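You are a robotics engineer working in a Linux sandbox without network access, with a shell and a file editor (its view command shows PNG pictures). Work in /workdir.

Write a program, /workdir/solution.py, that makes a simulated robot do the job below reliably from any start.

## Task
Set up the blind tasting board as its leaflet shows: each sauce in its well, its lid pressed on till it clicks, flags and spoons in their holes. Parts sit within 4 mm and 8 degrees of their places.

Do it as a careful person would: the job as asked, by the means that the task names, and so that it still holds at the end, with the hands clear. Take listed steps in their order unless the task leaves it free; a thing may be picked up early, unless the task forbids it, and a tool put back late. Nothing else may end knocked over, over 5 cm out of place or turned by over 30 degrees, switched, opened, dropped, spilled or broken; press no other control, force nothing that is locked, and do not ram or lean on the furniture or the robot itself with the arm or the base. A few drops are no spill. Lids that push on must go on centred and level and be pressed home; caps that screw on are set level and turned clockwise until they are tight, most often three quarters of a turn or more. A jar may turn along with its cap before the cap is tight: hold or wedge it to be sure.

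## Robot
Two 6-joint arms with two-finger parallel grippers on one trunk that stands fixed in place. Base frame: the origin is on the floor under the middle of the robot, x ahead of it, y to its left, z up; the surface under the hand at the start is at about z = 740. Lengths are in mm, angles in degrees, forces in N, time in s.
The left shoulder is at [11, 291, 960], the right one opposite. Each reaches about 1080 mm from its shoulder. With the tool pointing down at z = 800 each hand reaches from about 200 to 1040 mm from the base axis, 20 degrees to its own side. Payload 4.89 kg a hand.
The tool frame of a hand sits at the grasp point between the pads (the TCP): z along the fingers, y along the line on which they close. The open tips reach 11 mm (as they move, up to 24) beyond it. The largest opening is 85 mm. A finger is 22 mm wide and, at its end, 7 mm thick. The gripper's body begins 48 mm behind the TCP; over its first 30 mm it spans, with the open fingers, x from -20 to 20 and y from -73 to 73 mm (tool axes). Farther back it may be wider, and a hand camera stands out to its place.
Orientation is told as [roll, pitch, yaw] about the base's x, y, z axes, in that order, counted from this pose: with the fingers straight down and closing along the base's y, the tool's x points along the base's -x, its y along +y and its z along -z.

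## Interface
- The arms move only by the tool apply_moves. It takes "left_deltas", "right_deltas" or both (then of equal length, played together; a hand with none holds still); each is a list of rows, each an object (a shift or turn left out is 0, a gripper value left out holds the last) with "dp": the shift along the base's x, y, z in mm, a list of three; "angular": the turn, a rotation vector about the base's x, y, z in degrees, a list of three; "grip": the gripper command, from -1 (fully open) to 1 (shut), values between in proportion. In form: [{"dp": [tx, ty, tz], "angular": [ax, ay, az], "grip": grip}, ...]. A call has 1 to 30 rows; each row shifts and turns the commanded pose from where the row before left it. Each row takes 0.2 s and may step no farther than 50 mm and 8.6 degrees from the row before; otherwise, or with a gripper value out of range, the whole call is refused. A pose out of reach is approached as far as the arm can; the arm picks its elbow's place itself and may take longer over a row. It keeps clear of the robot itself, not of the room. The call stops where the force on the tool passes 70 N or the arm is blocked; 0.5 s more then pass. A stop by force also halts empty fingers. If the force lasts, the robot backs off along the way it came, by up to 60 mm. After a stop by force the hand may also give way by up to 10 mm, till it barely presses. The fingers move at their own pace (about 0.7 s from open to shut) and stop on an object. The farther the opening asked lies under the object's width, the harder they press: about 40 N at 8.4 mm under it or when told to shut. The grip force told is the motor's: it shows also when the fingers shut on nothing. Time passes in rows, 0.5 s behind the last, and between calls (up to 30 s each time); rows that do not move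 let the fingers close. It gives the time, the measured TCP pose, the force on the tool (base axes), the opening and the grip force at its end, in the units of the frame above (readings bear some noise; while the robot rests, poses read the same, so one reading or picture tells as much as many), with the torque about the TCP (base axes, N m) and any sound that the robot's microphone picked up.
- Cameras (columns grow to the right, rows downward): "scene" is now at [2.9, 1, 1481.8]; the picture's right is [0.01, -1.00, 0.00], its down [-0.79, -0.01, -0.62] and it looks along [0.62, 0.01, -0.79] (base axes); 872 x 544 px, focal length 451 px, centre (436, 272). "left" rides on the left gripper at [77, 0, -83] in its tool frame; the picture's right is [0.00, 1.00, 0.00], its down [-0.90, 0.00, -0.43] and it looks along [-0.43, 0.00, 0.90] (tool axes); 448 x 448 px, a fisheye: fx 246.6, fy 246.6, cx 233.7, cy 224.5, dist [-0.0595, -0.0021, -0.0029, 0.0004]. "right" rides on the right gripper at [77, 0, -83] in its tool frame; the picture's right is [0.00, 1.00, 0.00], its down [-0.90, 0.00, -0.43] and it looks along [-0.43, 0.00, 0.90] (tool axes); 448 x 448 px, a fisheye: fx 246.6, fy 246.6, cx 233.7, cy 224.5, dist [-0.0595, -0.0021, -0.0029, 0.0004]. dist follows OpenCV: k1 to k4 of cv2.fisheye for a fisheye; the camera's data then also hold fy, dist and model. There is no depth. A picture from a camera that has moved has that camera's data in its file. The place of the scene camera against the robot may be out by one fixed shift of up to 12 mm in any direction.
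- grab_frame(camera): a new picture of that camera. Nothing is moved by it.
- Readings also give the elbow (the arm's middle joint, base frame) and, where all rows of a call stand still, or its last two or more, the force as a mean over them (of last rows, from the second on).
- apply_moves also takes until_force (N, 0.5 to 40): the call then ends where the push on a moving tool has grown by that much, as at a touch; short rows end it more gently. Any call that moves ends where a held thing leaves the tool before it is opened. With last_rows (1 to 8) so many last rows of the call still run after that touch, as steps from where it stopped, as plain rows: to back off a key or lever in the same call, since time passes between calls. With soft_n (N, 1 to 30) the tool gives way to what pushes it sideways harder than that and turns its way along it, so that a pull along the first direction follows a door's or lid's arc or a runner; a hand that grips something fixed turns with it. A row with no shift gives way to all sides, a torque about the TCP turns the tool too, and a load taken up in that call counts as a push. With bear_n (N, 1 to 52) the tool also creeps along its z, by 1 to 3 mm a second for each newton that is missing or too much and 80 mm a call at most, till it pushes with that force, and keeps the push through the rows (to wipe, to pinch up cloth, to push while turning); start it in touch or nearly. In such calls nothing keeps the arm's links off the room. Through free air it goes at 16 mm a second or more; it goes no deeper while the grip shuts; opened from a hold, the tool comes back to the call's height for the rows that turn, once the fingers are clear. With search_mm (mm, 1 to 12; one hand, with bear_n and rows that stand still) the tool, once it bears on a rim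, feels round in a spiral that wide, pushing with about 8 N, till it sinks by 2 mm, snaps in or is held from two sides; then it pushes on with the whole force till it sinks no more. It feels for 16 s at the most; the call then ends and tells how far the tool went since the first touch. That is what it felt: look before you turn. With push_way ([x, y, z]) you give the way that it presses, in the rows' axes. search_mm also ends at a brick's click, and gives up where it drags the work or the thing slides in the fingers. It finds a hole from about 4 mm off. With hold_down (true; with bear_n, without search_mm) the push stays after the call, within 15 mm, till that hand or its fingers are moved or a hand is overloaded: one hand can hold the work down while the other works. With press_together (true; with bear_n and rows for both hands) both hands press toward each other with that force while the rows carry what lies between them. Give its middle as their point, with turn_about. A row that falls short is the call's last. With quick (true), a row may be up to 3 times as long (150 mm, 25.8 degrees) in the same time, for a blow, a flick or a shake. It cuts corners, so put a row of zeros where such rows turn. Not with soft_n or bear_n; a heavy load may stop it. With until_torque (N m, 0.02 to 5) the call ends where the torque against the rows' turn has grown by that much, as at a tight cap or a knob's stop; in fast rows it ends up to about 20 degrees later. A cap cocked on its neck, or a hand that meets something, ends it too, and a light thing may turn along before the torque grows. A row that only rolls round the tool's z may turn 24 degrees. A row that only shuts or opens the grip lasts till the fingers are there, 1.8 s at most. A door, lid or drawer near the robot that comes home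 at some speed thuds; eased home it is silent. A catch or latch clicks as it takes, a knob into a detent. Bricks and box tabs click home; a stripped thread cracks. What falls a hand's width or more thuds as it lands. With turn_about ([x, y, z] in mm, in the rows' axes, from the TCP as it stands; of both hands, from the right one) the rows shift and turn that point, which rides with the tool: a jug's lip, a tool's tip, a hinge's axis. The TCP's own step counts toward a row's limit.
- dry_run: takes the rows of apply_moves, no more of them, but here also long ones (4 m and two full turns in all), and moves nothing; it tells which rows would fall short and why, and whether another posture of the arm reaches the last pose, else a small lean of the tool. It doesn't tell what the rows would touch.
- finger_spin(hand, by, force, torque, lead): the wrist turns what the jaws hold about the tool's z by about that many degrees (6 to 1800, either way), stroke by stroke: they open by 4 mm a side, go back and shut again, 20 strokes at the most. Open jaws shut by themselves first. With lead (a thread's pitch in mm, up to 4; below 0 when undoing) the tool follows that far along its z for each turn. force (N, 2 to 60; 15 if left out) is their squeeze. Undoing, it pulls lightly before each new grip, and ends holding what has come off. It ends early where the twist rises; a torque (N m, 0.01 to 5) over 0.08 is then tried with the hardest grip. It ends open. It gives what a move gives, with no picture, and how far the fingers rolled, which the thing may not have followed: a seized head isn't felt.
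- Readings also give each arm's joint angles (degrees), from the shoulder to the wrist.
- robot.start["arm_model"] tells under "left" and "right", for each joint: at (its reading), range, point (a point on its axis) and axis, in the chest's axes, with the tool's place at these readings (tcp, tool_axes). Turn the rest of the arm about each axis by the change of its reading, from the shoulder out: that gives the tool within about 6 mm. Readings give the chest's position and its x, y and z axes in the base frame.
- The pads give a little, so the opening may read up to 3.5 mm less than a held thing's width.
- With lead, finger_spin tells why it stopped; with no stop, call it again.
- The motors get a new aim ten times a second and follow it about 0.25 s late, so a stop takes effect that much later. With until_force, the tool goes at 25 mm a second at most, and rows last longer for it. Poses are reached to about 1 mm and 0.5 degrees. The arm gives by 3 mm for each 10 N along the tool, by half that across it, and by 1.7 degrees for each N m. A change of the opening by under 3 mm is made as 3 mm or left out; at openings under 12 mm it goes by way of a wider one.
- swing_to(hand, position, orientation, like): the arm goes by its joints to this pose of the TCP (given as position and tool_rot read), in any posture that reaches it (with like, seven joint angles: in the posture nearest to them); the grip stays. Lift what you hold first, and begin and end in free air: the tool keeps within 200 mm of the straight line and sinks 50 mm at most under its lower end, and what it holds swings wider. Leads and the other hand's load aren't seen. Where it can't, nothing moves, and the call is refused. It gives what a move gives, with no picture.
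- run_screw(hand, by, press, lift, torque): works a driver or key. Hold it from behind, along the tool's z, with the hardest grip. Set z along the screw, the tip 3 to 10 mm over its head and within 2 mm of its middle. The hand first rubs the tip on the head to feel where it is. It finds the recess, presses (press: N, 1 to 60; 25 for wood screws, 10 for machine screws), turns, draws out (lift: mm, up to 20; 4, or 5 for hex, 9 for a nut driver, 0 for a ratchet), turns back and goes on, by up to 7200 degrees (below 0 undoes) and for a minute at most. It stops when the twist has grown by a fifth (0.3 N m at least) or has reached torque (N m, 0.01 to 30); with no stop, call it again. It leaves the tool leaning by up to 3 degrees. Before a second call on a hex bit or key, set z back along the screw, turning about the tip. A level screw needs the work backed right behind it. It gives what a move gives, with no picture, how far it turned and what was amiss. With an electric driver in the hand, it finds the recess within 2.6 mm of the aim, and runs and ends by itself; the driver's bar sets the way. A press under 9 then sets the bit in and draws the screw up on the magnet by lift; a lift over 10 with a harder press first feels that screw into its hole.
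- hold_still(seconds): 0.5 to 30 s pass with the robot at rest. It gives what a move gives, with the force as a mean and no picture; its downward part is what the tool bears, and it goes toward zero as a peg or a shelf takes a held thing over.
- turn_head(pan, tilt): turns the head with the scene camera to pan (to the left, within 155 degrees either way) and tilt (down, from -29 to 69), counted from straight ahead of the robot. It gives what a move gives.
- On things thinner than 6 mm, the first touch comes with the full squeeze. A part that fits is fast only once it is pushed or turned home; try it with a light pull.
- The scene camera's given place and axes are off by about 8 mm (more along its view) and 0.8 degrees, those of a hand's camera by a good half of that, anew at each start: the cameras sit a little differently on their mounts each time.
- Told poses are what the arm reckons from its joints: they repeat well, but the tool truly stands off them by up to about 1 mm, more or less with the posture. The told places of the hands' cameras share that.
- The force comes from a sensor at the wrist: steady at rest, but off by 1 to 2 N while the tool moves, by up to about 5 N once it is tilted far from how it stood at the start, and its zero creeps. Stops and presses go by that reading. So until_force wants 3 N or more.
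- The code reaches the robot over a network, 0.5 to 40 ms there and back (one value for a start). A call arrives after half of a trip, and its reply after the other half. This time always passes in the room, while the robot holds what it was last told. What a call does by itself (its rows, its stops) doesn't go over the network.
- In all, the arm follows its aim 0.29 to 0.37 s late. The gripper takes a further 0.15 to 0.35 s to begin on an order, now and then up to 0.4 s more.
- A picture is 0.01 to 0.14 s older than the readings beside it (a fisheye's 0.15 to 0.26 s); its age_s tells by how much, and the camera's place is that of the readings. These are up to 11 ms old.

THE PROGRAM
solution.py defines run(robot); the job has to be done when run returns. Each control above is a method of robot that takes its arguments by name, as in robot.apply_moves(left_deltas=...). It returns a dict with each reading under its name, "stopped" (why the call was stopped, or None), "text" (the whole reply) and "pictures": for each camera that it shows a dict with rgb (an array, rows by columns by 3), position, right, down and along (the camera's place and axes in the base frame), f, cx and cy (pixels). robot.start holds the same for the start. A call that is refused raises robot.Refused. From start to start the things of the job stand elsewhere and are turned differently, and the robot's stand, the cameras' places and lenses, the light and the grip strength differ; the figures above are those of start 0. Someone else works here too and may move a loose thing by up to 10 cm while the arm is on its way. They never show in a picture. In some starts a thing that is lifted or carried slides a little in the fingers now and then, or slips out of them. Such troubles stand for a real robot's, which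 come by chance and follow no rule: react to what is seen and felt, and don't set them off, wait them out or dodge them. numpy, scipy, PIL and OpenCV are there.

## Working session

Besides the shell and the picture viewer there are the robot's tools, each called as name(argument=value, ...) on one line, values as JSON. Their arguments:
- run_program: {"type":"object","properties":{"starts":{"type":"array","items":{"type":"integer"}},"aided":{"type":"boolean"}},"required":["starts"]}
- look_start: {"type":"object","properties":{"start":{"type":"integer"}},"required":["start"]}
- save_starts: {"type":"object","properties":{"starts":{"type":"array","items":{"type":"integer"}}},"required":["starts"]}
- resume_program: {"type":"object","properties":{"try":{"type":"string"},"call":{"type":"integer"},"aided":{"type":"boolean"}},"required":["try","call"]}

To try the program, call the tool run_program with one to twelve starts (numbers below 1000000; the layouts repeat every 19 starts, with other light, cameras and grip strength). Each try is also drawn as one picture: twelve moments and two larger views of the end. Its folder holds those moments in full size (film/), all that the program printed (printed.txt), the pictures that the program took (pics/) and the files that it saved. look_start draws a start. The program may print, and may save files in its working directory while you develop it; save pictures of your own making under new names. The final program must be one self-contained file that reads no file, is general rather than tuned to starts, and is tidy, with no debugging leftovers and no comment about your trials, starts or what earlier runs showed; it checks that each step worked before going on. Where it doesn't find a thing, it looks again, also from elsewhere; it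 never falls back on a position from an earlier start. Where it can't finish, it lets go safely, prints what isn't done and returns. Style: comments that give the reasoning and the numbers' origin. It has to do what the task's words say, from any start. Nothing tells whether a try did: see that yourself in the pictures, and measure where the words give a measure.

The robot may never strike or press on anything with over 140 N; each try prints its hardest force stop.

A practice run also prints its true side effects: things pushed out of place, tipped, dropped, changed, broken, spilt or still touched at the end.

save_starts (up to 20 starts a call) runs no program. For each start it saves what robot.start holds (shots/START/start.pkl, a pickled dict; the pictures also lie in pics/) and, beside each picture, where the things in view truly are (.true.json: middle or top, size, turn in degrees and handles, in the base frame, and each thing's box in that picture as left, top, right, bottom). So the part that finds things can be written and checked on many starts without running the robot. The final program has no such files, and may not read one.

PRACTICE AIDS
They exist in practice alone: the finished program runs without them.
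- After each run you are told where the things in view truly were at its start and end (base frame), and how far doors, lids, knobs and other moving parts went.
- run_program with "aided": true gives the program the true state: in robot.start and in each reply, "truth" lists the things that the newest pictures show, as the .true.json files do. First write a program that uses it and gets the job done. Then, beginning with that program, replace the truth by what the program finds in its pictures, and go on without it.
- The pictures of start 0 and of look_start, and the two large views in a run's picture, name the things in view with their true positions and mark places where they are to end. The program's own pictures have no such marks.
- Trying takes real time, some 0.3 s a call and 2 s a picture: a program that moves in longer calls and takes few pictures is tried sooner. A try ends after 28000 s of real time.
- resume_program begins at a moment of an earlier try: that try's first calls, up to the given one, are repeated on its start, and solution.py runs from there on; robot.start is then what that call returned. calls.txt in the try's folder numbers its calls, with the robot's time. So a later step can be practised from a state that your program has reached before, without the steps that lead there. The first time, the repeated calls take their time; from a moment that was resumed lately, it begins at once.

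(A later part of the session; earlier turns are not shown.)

```bash
cd /workdir; ls runs/003_start0 runs/003_start0/*/ | head -80; head -c 5000 runs/003_start0/printed.txt | tail -c 2400; cat runs/003_start0/calls.txt | head -5; cat > dev/mont.py <<'E'
import sys,cv2,numpy as np
def mont(files,out,cols=2,scale=2):
    ims=[]
    for f in files:
        im=cv2.imread(f); im=cv2.resize(im,None,fx=scale,fy=scale,interpolation=cv2.INTER_CUBIC)
        cv2.putText(im,f.split('/')[-1],(5,18),0,0.6,(0,255,255),2); ims.append(im)
    h=max(i.shape[0] for i in ims); w=max(i.shape[1] for i in ims)
    rows=(len(ims)+cols-1)//cols
    M=np.zeros((rows*h,cols*w,3),np.uint8)
    for k,i in enumerate(ims): M[k//cols*h:k//cols*h+i.shape[0],k%cols*w:k%cols*w+i.shape[1]]=i
    cv2.imwrite(out,M)
if __name__=='__main__':
    mont(sys.argv[4:],sys.argv[1],int(sys.argv[2]),float(sys.argv[3]))
E
d=runs/003_start0; python3 dev/mont.py dev/m1.png 2 2 $(find $d -name 'x_leaf*') $(find $d -name 'x_board_lo*'); python3 dev/mont.py dev/m2.png 2 2 $(find $d -name 'x_rack*' | sort); python3 dev/mont.py dev/m3.png 2 2 $(find $d -name 'x_jar*' | sort) $(find $d -name 'x_lid*') $(find $d -name 'x_board_mid*')
```

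```text
runs/003_start0:
calls.txt
film
film.png
log.pkl
pics
printed.txt
solution.py
x_board_hi.png
x_board_lo1.png
x_board_lo2.png
x_board_mid.png
x_jar1.png
x_jar2.png
x_leaf1.png
x_leaf2.png
x_lid1.png
x_rack1.png
x_rack2.png
x_rack3.png
x_rack4.png
x_scene.png

runs/003_start0/film/:
00_0s.png
01_6s.png
02_6s.png
03_11s.png
04_19s.png
05_26s.png
06_26s.png
07_31s.png
08_36s.png
09_38s.png
10_38s.png
11_38s.png

runs/003_start0/pics/:
000_left.json
000_left.png
000_right.json
000_right.png
000_scene.json
000_scene.png
004_right.json
004_right.png
006_right.json
006_right.png
008_right.json
008_right.png
011_right.json
011_right.png
014_right.json
014_right.png
016_right.json
016_right.png
019_right.json
019_right.png
021_right.json
021_right.png
025_right.json
025_right.png
027_right.json
027_right.png
031_right.json
031_right.png
033_right.json
033_right.png
038_right.json
038_right.png
040_scene.json
040_scene.png
746.0], 'size': [46.0, 46.0, 12.0], 'yaw': -96.0, 'tilt': 0, 'foot_top_z': [740.0, 752.0]}]
goto left [ 450  420 1050] [0, 0, 0] -> [449.6, 419.9, 1049.7] [-0.3, -0.1, 0.0] [-0.1, -0.5, -0.3] 85.2 0.2 None 2.4 []
dict_keys(['stopped', 'text', 'clock', 'left_position', 'left_tool_rot', 'left_force', 'left_torque', 'left_finger_gap', 'left_gripper_force', 'left_joint angles', 'left_elbow', 'right_position', 'right_tool_rot', 'right_force', 'right_torque', 'right_finger_gap', 'right_gripper_force', 'right_joint angles', 'right_elbow', "left joints allow a turn about the tool's z of", 'chest position', 'chest axes', 'head pan, tilt', 'truth', 'pictures'])
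clock: 2.4
left_position: [449.6, 419.9, 1049.7]
left_tool_rot: [-0.3, -0.1, 0.0]
left_force: [-0.1, -0.5, -0.3]
left_torque: [0.07, -0.05, 0.01]
left_finger_gap: 85.2
left_gripper_force: 0.2
left_joint angles: [-20.3, -16.3, 0.0, 117.5, 101.2, 89.7, -20.3]
left_elbow: [-48.8, 372.0, 1368.0]
right_position: [587.4, -396.9, 1015.7]
right_tool_rot: [0.0, 0.0, 0.0]
right_force: [-0.4, -0.1, 0.0]
right_torque: [0.02, -0.06, -0.01]
right_finger_gap: 85.2
right_gripper_force: 0.0
right_joint angles: [-12.2, 5.3, 0.0, 103.4, 108.7, 90.0, -12.2]
right_elbow: [100.1, -420.9, 1383.0]
left joints allow a turn about the tool's z of: [150.0, -190.0]
chest position: [-0.1, 0.0, 959.8]
chest axes: [[1.0, 0.0001, 0.0], [-0.0001, 1.0, 0.0], [0.0, 0.0, 1.0]]
head pan, tilt: [0.7, 52.0]
goto right [560 -20 960] [0, 0, 0] -> [560.6, -20.4, 960.0] [0.0, 0.0, 0.0] [-0.3, -0.1, -0.3] 85.2 0.1 None 5.9 []
dict_keys(['stopped', 'text', 'taken', 'truth', 'pictures'])
taken
goto right [560 -20 860] [0, 0, 0] -> [559.7, -19.4, 859.9] [0.0, 0.0, 0.0] [-0.5, -0.1, 0.3] 85.2 0.2 None 8.1 []
goto right [560 -80 800] [0, 0, 0] -> [559.7, -80.4, 800.0] [0.1, 0.0, 0.0] [-0.3, 0.4, 0.4] 85.2 0.1 None 9.4 []
goto right [560  80 800] [0, 0, 0] -> [560.7, 80.4, 800.1] [-0.1, 0.0, 0.0] [0.1, 0.2, -0.2] 85.2 0.0 None 11.3 []
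goto right [560  80 900] [0, 0, 0] -> [559.5, 80.4, 900.4] [0.0, 0.0, 0.0] [-0.2, 0.3, -1.2] 85.2 0.0 None 12.6 []
goto right [690  80 880] [0, 0, 0] -> [690.0, 79.7, 879.8] [0.0, 0.1, 0.0] [-0.4, 0.0, -0.3] 85.2 0.0 None 14.0 []
goto right [ 690 -120  890] [0, 0, 0] -> [690.2, -120.1, 890.0] [0.2, -0.1, 0.0] [-0.4, 0.1, -0.3] 85.2 0.1 None 15.8 []
goto right [ 690 -129  890] [0, 0, 90] -> [690.6, -127.8, 889.8] [-0.2, -0.3, 90.0]1 2.4 s apply_moves
2 5.9 s apply_moves
3 5.9 s grab_frame
4 8.1 s apply_moves
5 8.1 s grab_frame
```

View /workdir/dev/m1.png

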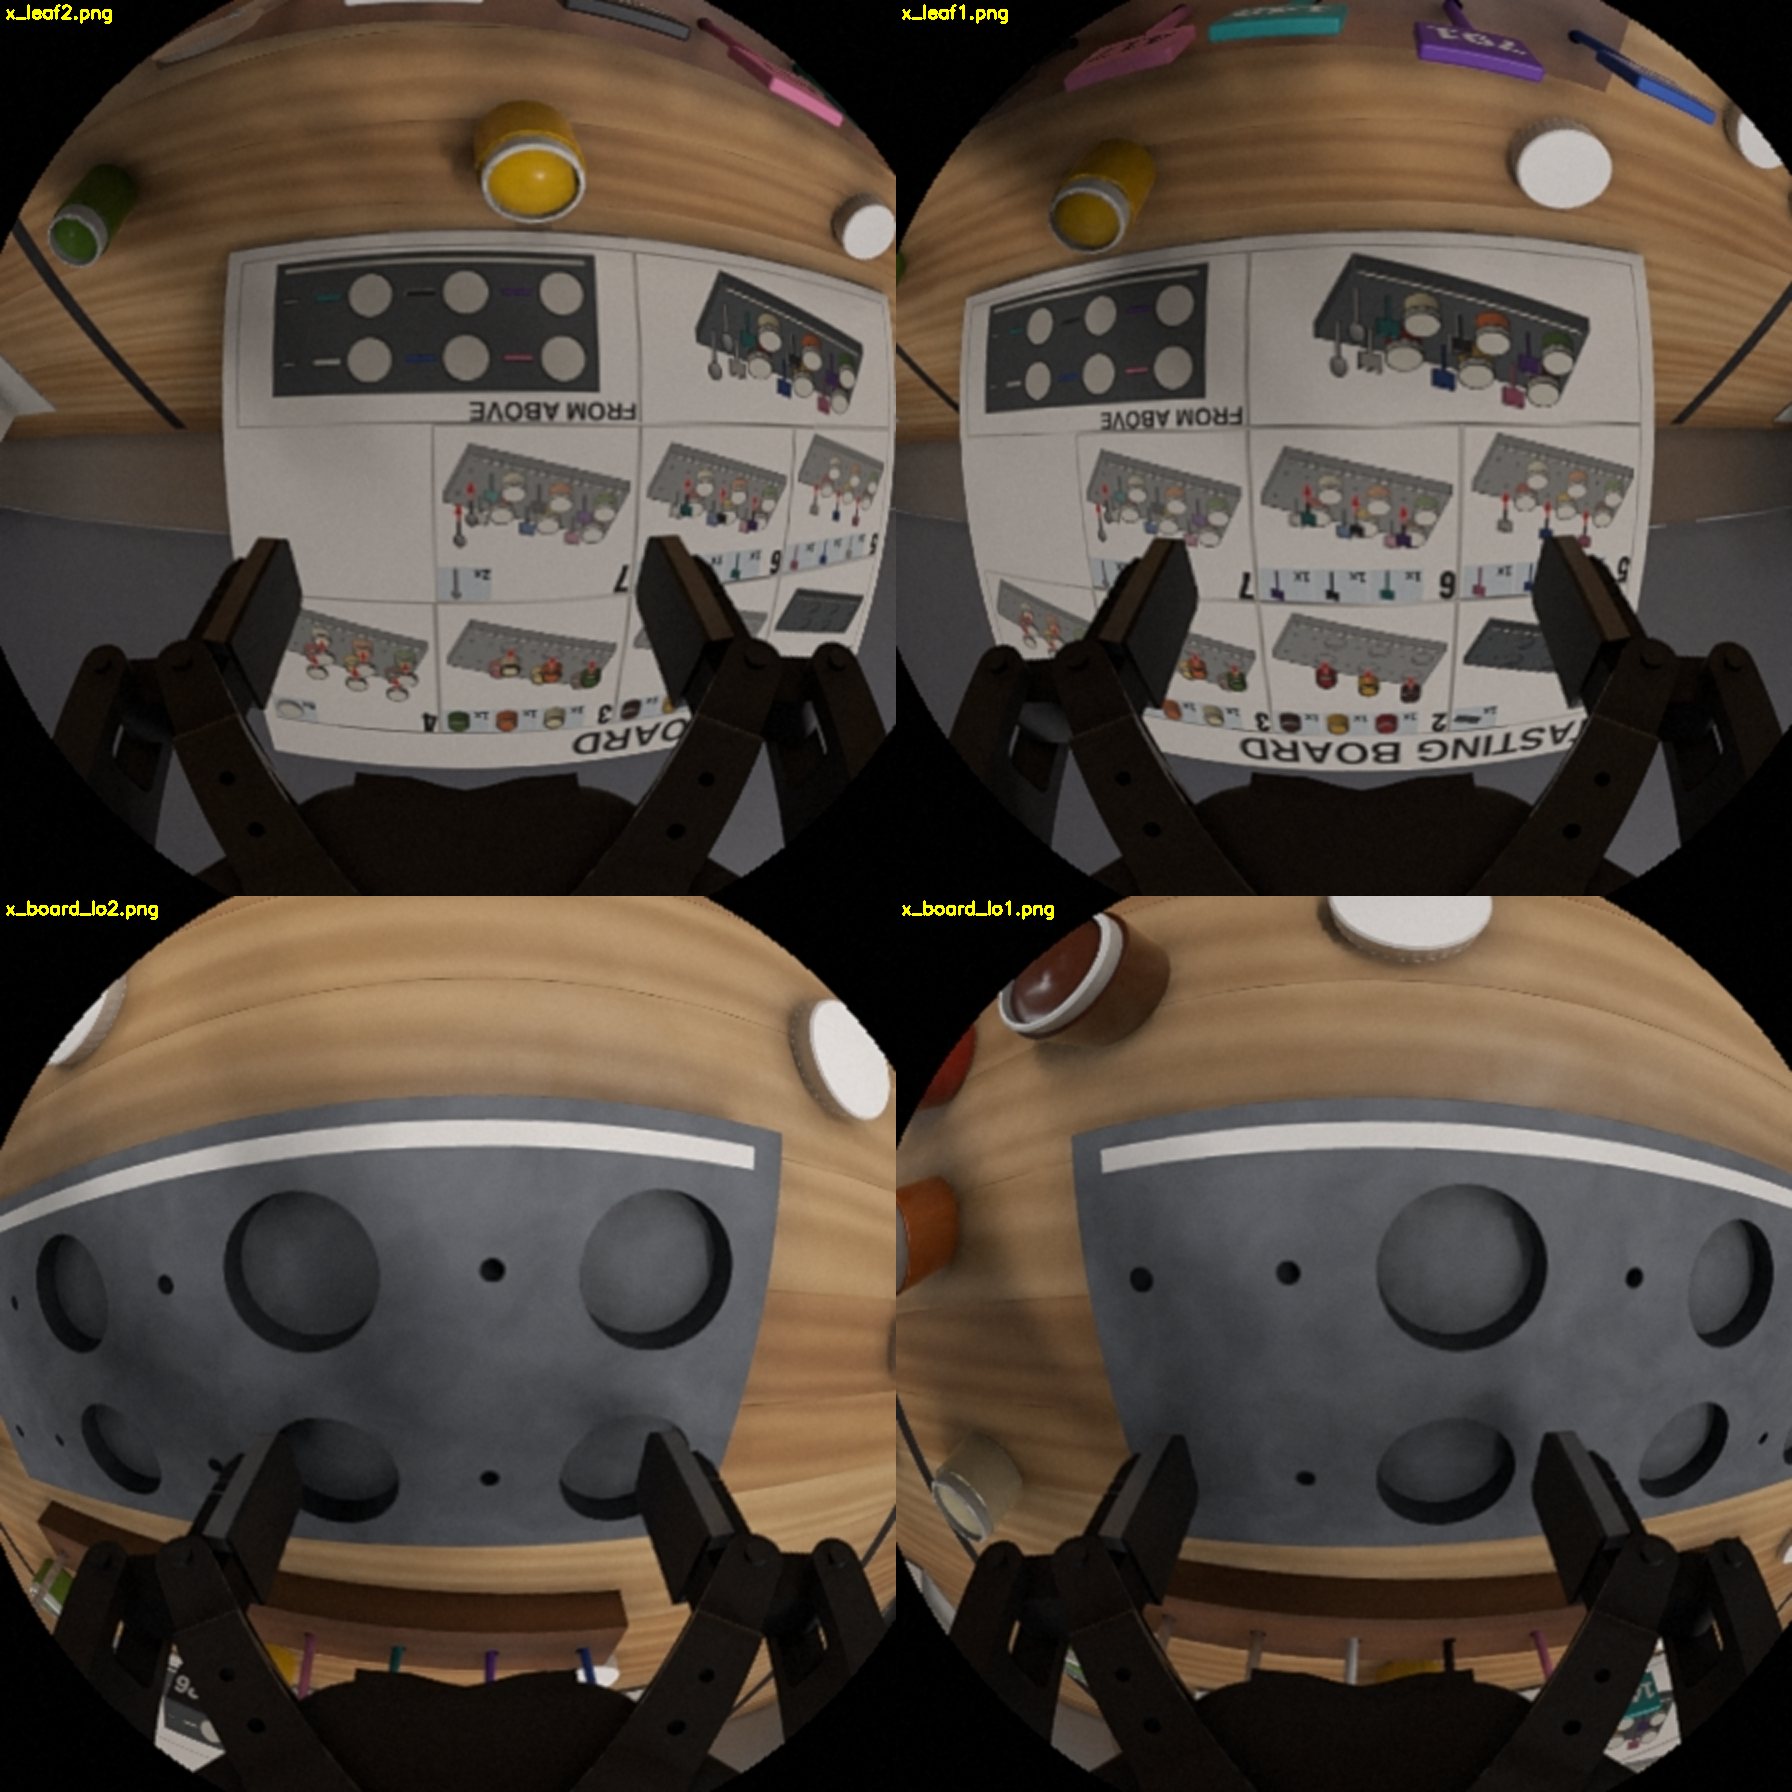

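View /workdir/dev/m2.png

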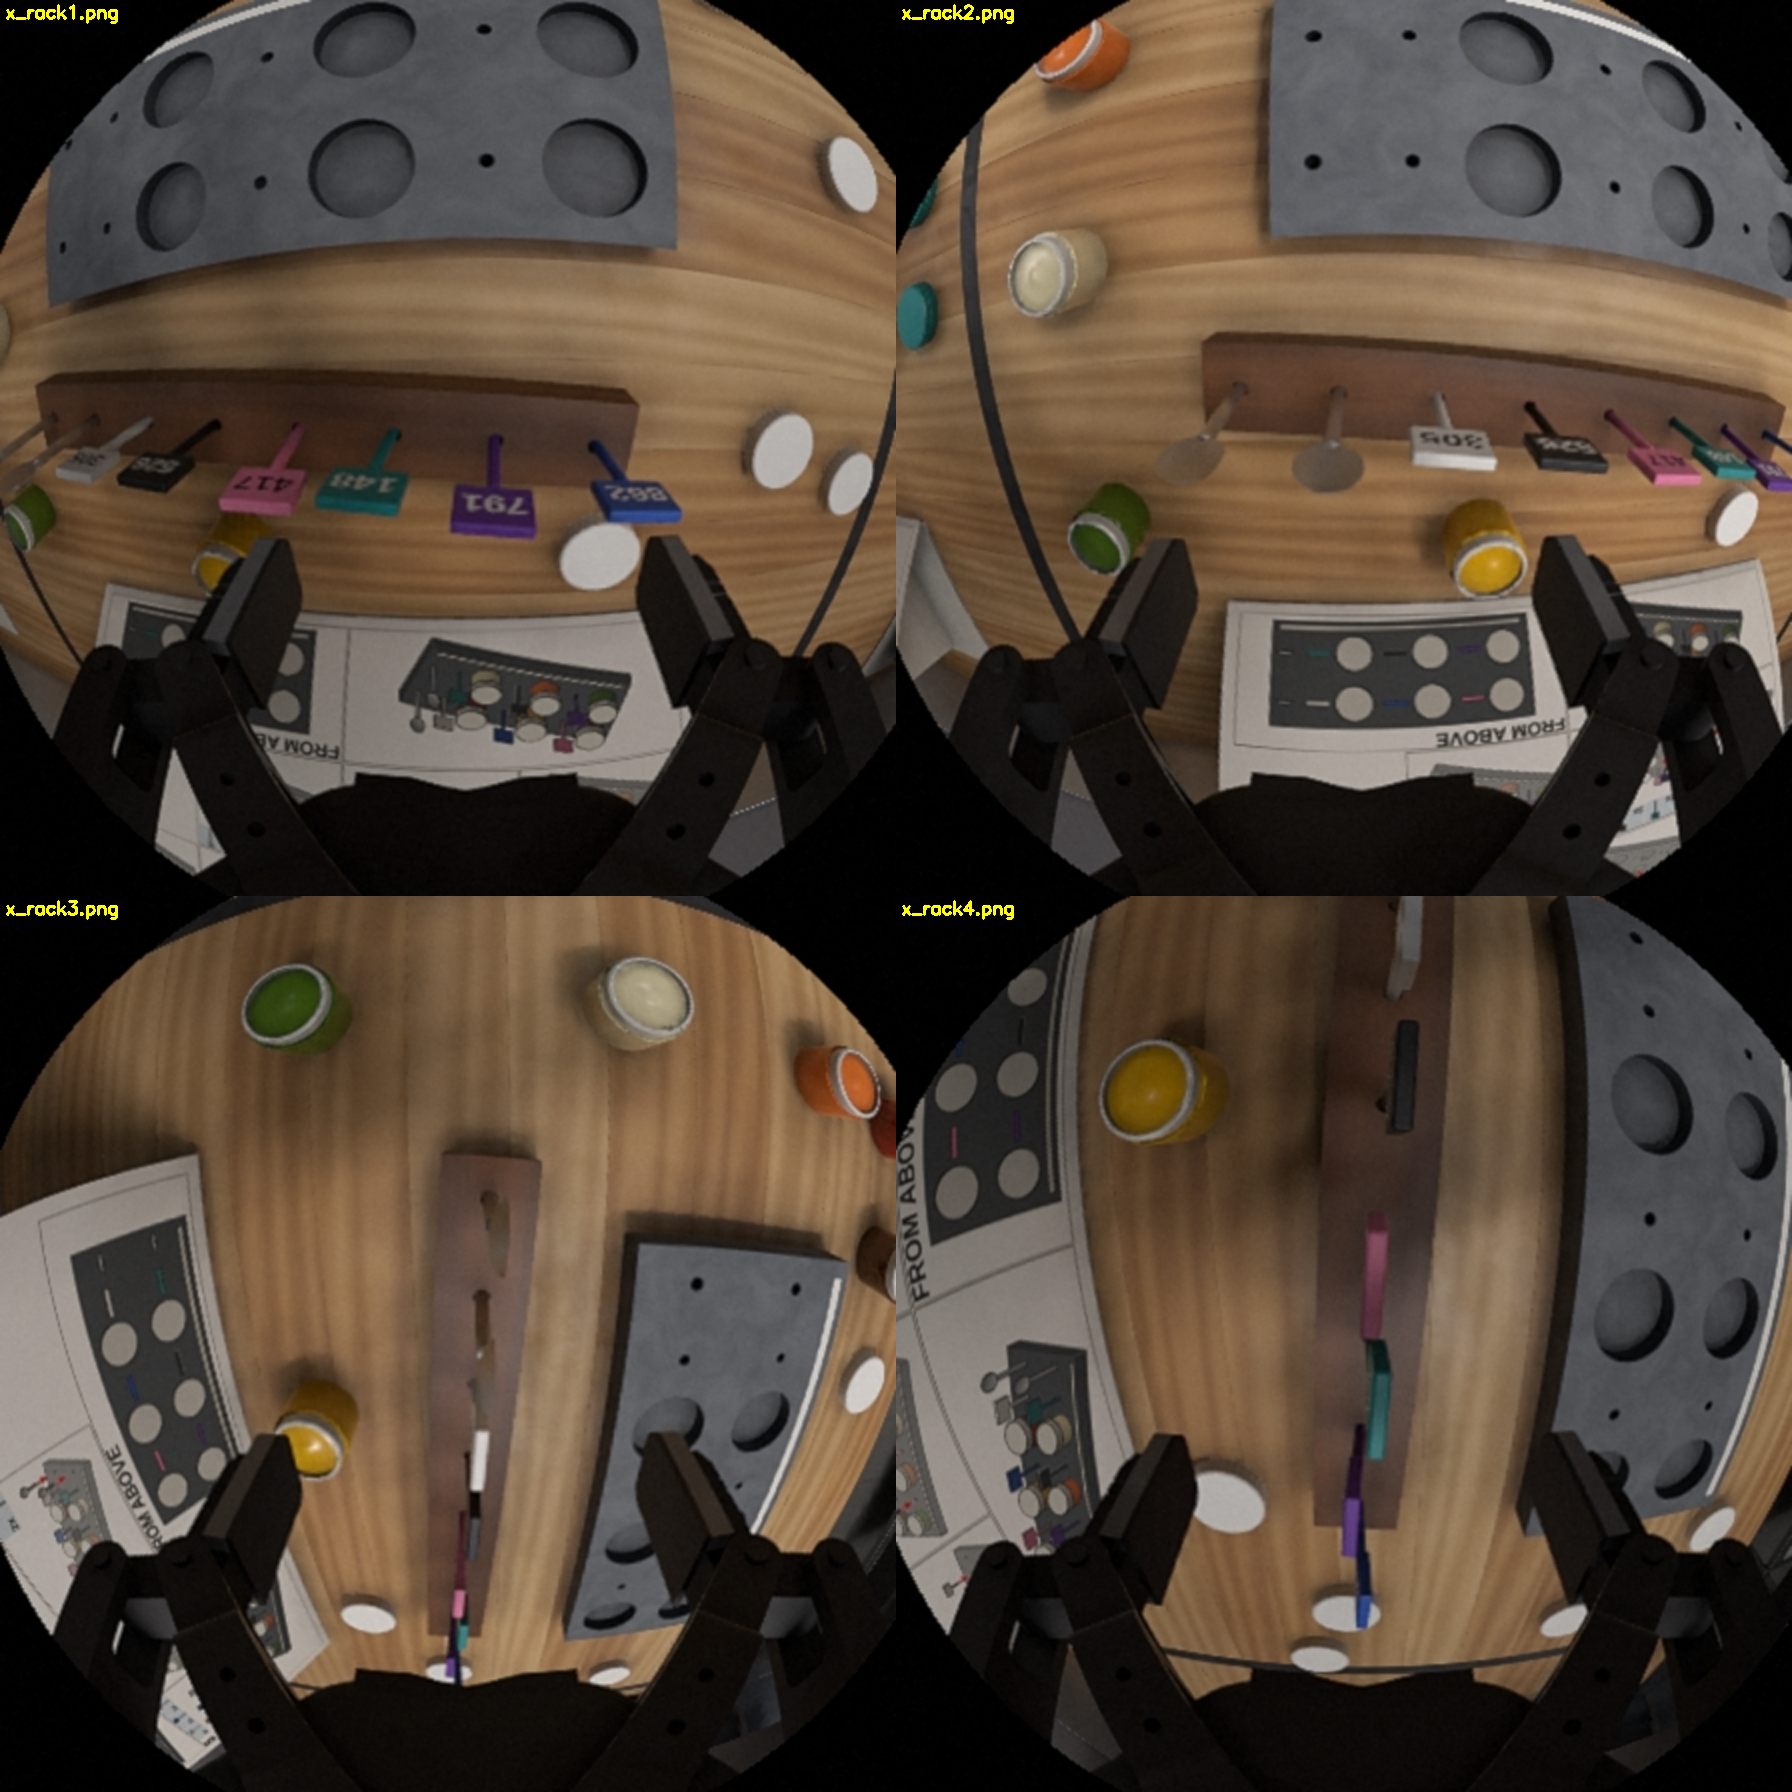

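View /workdir/dev/m3.png

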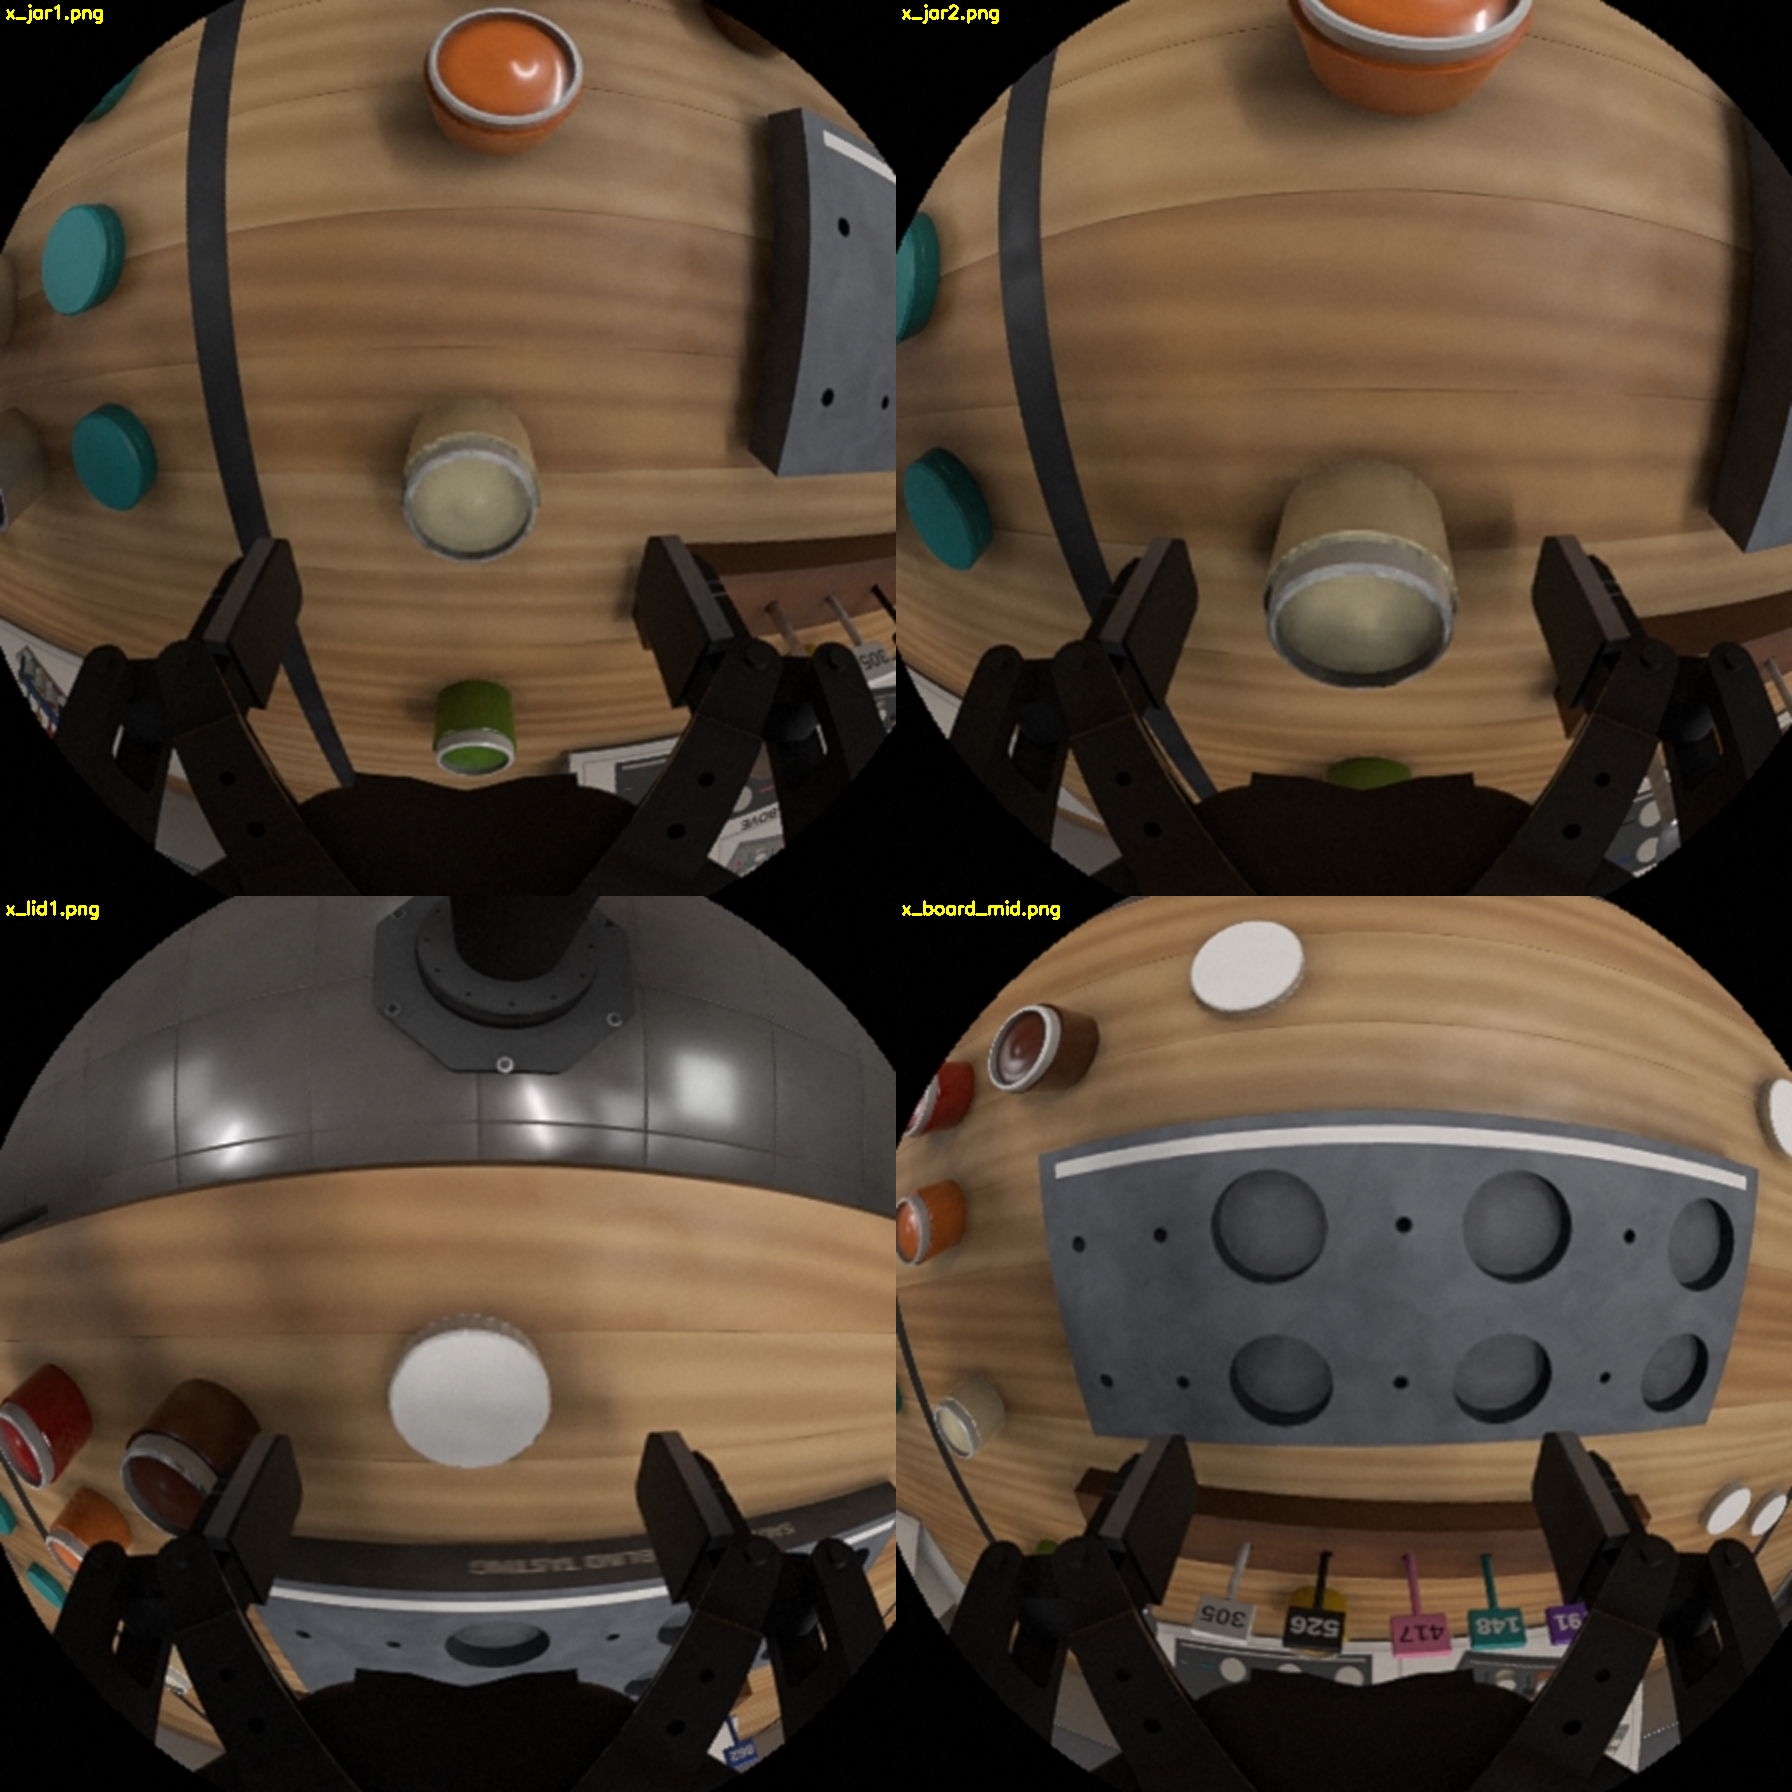

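```bash
cd /workdir; cat > dev/cam.py <<'E'
import numpy as np, cv2, pickle
def project(p,P):
    P=np.asarray(P,float); d=P-p['position']
    x=d@p['right']; y=d@p['down']; z=d@p['along']
    if p.get('model')=='fisheye':
        r=np.hypot(x,y); th=np.arctan2(r,z); k=p['dist']; t2=th*th
        td=th*(1+t2*(k[0]+t2*(k[1]+t2*(k[2]+t2*k[3]))))
        s=td/np.maximum(r,1e-9)
        return np.stack([p['cx']+p['f']*x*s,p['cy']+p['fy']*y*s],-1)
    return np.stack([p['cx']+p['f']*x/z,p['cy']+p['f']*y/z],-1)
def rays(p,uv):
    uv=np.asarray(uv,float)
    if p.get('model')=='fisheye':
        a=(uv[...,0]-p['cx'])/p['f']; b=(uv[...,1]-p['cy'])/p['fy']; td=np.hypot(a,b); th=td.copy(); k=p['dist']
        for _ in range(12):
            t2=th*th; th=td/(1+t2*(k[0]+t2*(k[1]+t2*(k[2]+t2*k[3]))))
        s=np.sin(th)/np.maximum(td,1e-9); x,y,z=a*s,b*s,np.cos(th)
    else:
        x=(uv[...,0]-p['cx'])/p['f']; y=(uv[...,1]-p['cy'])/p['f']; z=np.ones_like(x)
    return x[...,None]*p['right']+y[...,None]*p['down']+z[...,None]*p['along']
def onplane(p,uv,z):
    d=rays(p,uv); return p['position']+d*((z-p['position'][2])/d[...,2])[...,None]
def warp(p,o,a,b,na,nb):
    i,j=np.meshgrid(np.arange(na),np.arange(nb))
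    P=np.array(o,float)+i[...,None]*np.array(a,float)+j[...,None]*np.array(b,float)
    uv=project(p,P).astype(np.float32)
    return cv2.remap(p['rgb'],uv[...,0],uv[...,1],cv2.INTER_CUBIC)
def load(run):
    return {e[0]:e for e in pickle.load(open(f'/workdir/runs/{run}/log.pkl','rb'))}
def save(n,im): cv2.imwrite('/workdir/dev/'+n+'.png',im[...,::-1] if im.ndim==3 else im)
E
cd dev; python3 -c "
from cam import *
L=load('003_start0')
ims=[]
for n in ['leaf1','leaf2']:
    p=L[n][2]
    b=np.array([-np.sin(0.35),0,-np.cos(0.35)])
    o=np.array([825,190,740])-b*300
    ims.append(np.clip(warp(p,o,[0,-0.3,0],b*0.3,1300,1000)*1.5,0,255).astype(np.uint8))
save('m1',np.vstack(ims))
p=L['board_mid'][2]
ims=[warp(L[n][2],[640,200,762],[0,-0.25,0],[-0.25,0,0],1600,720) for n in ['board_mid','board_lo1','board_lo2']]
save('m2',np.vstack(ims))
for n in L: print(n,L[n][2]['position'],L[n][2]['right'],L[n][2]['along'],L[n][3]['right_position'],L[n][3]['right_tool_rot'],L[n][2]['age_s'])
"
```

```text
board_hi [ 483.6  -19.8 1043.2] [-6.0e-04  1.0e+00  1.6e-03] [ 0.4309  0.0016 -0.9024] [560.6, -20.4, 960.0] [0.0, 0.0, 0.0] 0.203
board_mid [482.7 -18.5 942.9] [-6.e-04  1.e+00  8.e-04] [ 0.4308  0.001  -0.9025] [559.7, -19.4, 859.9] [0.0, 0.0, 0.0] 0.196
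board_lo1 [482.6 -79.7 883. ] [-8.0e-04  1.0e+00  2.8e-03] [ 0.4308  0.0028 -0.9025] [559.7, -80.4, 800.0] [0.1, 0.0, 0.0] 0.217
board_lo2 [483.7  81.6 882.9] [-8.e-04  1.e+00 -1.e-04] [ 4.302e-01  2.000e-04 -9.027e-01] [560.7, 80.4, 800.1] [-0.1, 0.0, 0.0] 0.21
rack1 [613.6  80.5 963. ] [-1.e-03  1.e+00  6.e-04] [ 0.4283  0.001  -0.9036] [690.0, 79.7, 879.8] [0.0, 0.1, 0.0] 0.22
rack2 [ 613.1 -119.5  973.2] [-7.0e-04  1.0e+00  4.3e-03] [ 0.4316  0.0042 -0.902 ] [690.2, -120.1, 890.0] [0.2, -0.1, 0.0] 0.219
rack3 [ 689.1 -205.2  972.4] [-1.      0.     -0.0044] [ 0.004   0.4348 -0.9005] [690.6, -127.8, 889.8] [-0.2, -0.3, 90.0] 0.197
rack4 [698.4 -31.3 943.7] [-1.      0.0022 -0.0024] [ 0.0031  0.4249 -0.9053] [699.9, 45.1, 859.7] [-0.1, 0.4, 89.8] 0.216
leaf1 [668.3  61.  933.9] [0.     1.     0.0074] [ 0.9094  0.003  -0.416 ] [780.5, 60.2, 919.8] [0.5, -39.9, -0.3] 0.193
leaf2 [667.  -79.2 934.7] [-2.4e-03  1.0e+00 -4.0e-04] [ 0.9101  0.002  -0.4145] [779.7, -80.1, 920.8] [-0.1, -40.0, 0.1] 0.201
jar1 [ 539.2 -266.7  903.1] [-0.0015  1.      0.0024] [ 0.4283  0.0028 -0.9037] [615.7, -267.4, 819.9] [0.1, 0.1, 0.1] 0.203
jar2 [ 539.4 -265.   852.8] [-0.0015  1.     -0.0067] [ 0.4285 -0.0054 -0.9036] [616.3, -266.4, 769.5] [-0.4, 0.1, 0.1] 0.201
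lid1 [332.3 -64.4 873.4] [-0.0018  1.      0.0022] [ 0.4279  0.0027 -0.9038] [408.9, -65.3, 790.0] [0.1, 0.2, 0.1] 0.191
scene [3.0000e+00 1.1000e+00 1.4818e+03] [ 0.0116 -0.9999  0.    ] [ 0.6155  0.0071 -0.7881] [409.2, -65.4, 900.5] [-0.2, -0.2, 0.1] 0.023
```

View /workdir/dev/m1.png

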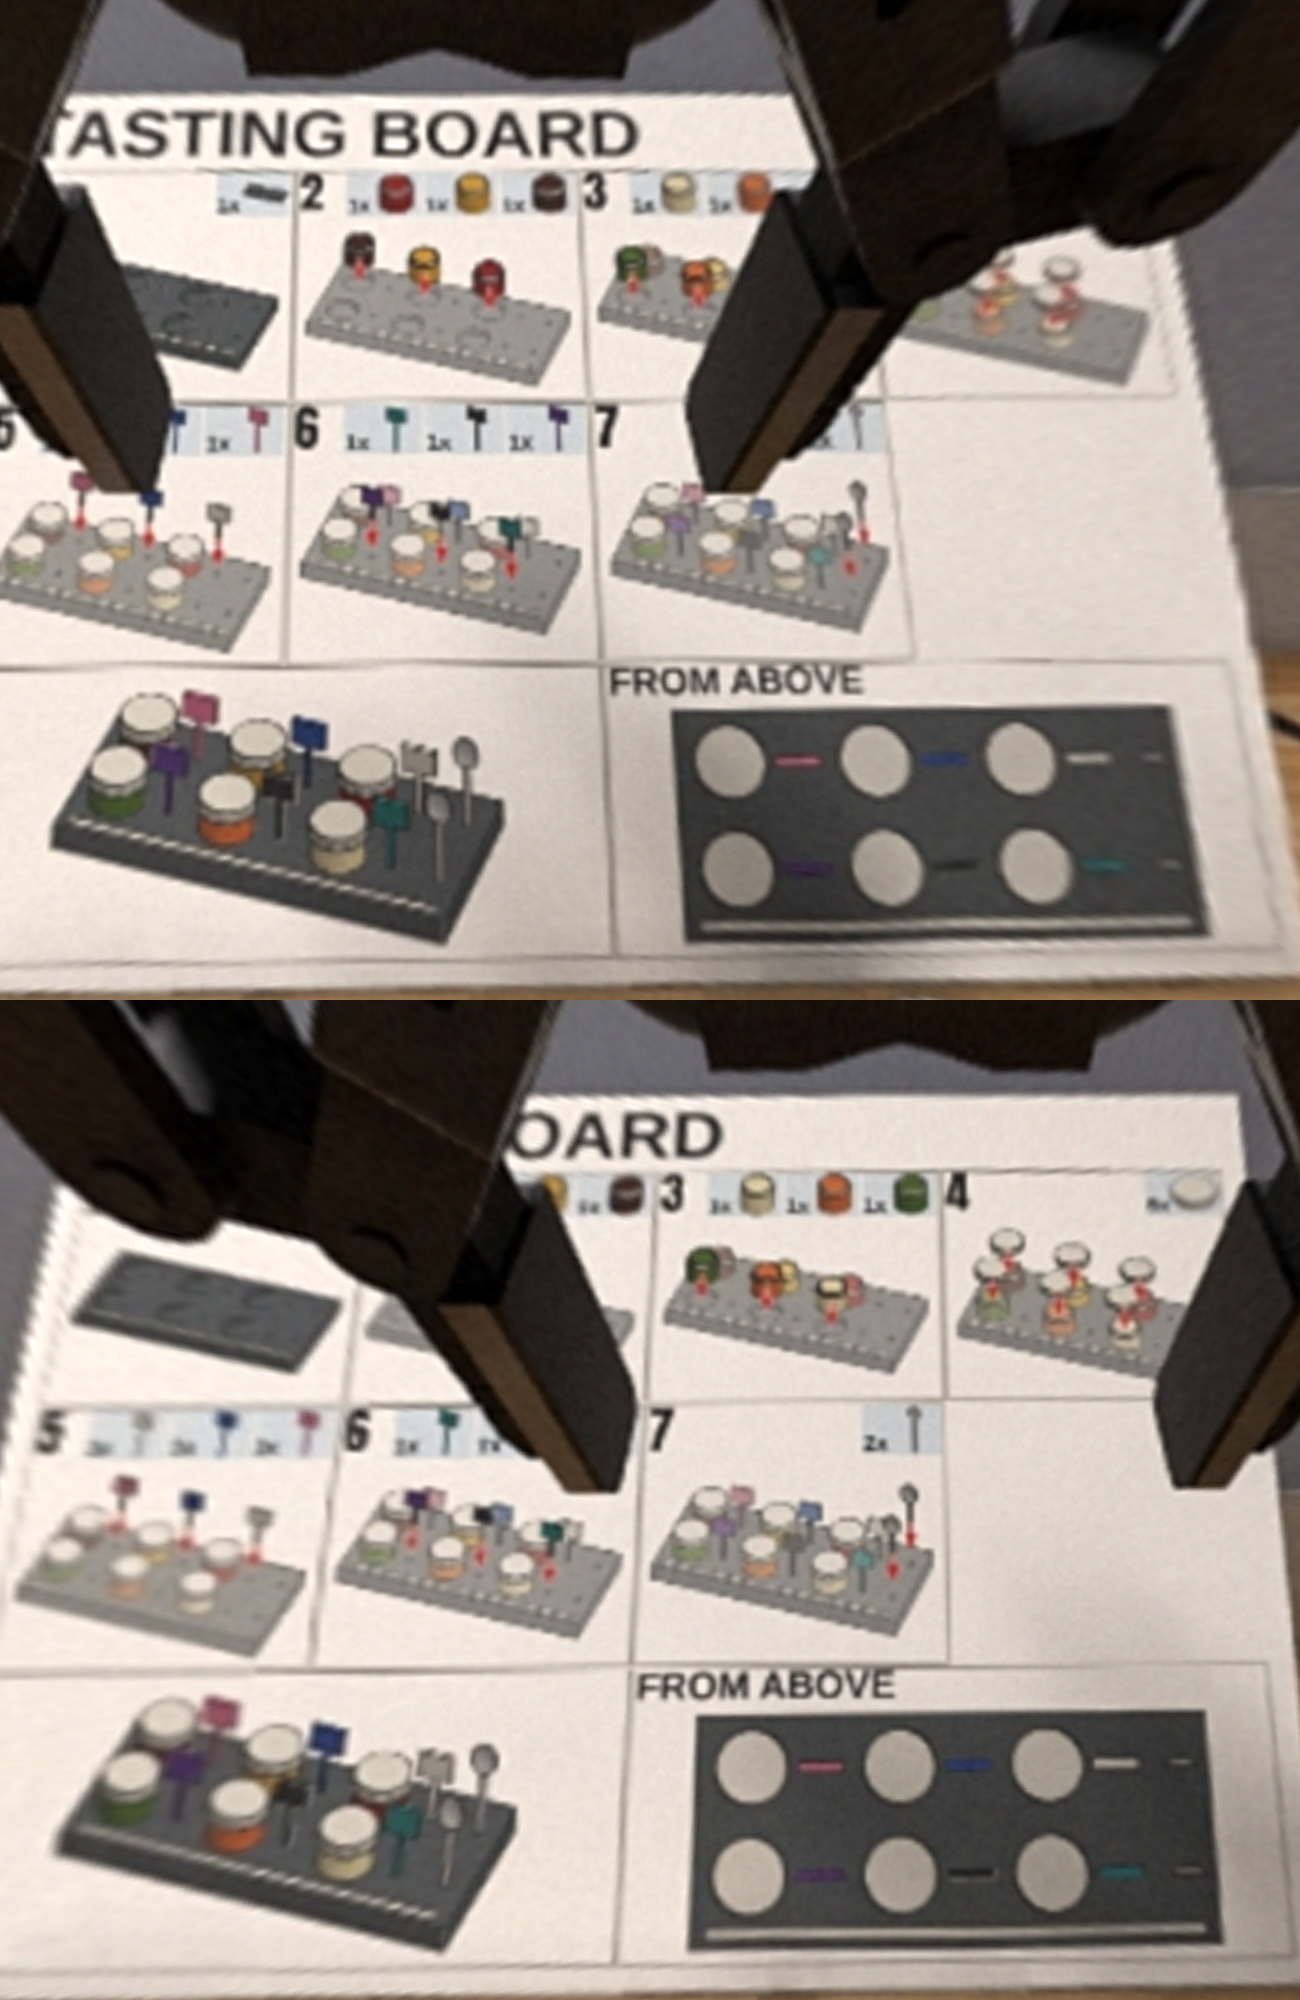

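View /workdir/runs/003_start0/film.png

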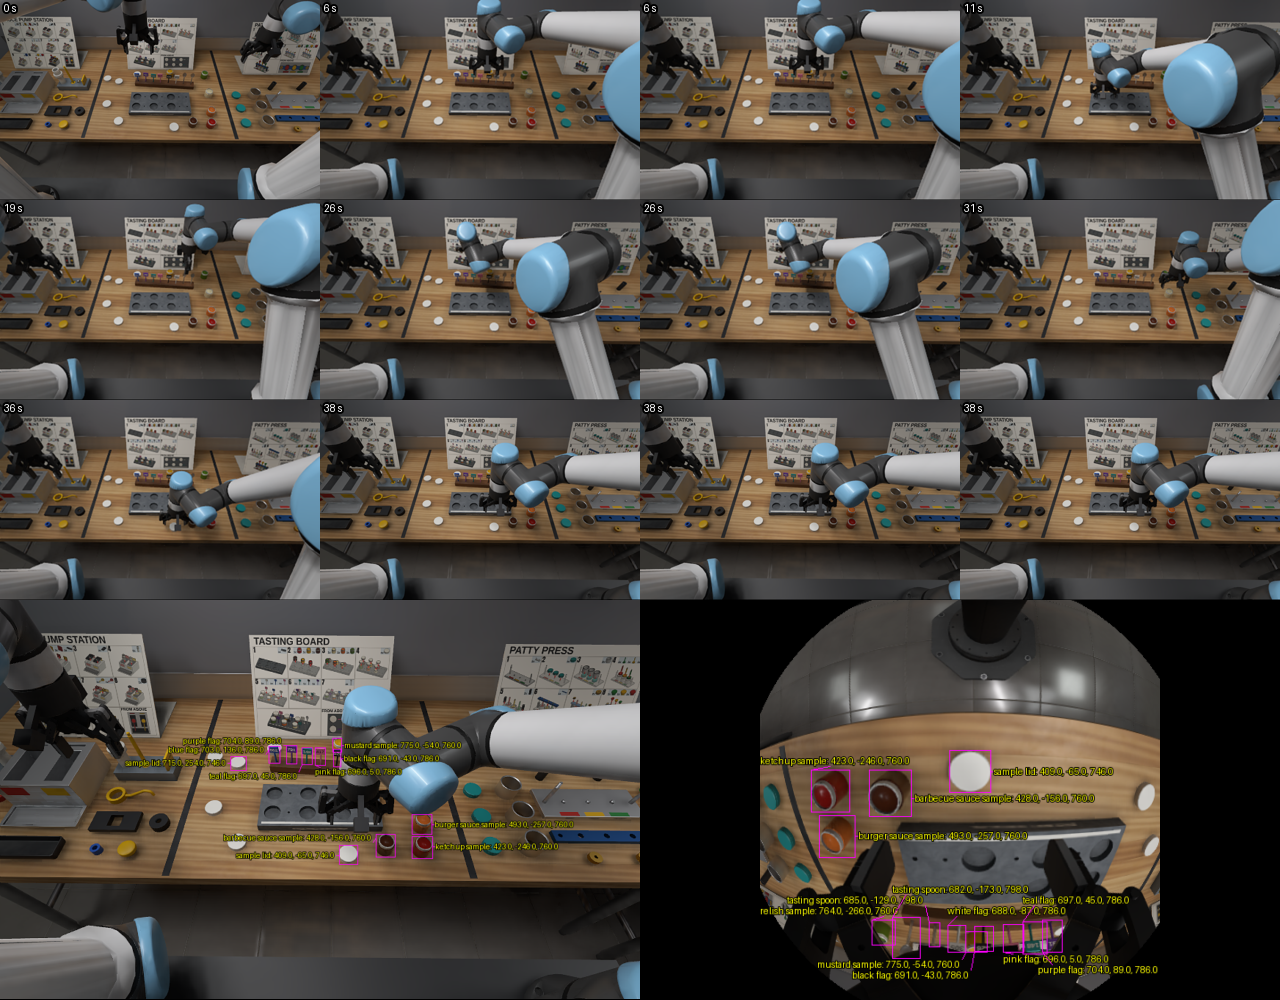

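```bash
cd /workdir/dev; python3 -c "
from cam import *
L=load('003_start0')
ims=[warp(L[n][2],[640,200,762],[0,-0.33,0],[-0.33,0,0],1200,545) for n in ['board_mid','board_lo1','rack2']]
save('m2',np.clip(np.vstack(ims)*1.6,0,255).astype(np.uint8))
"
```

```text
(no output)
```

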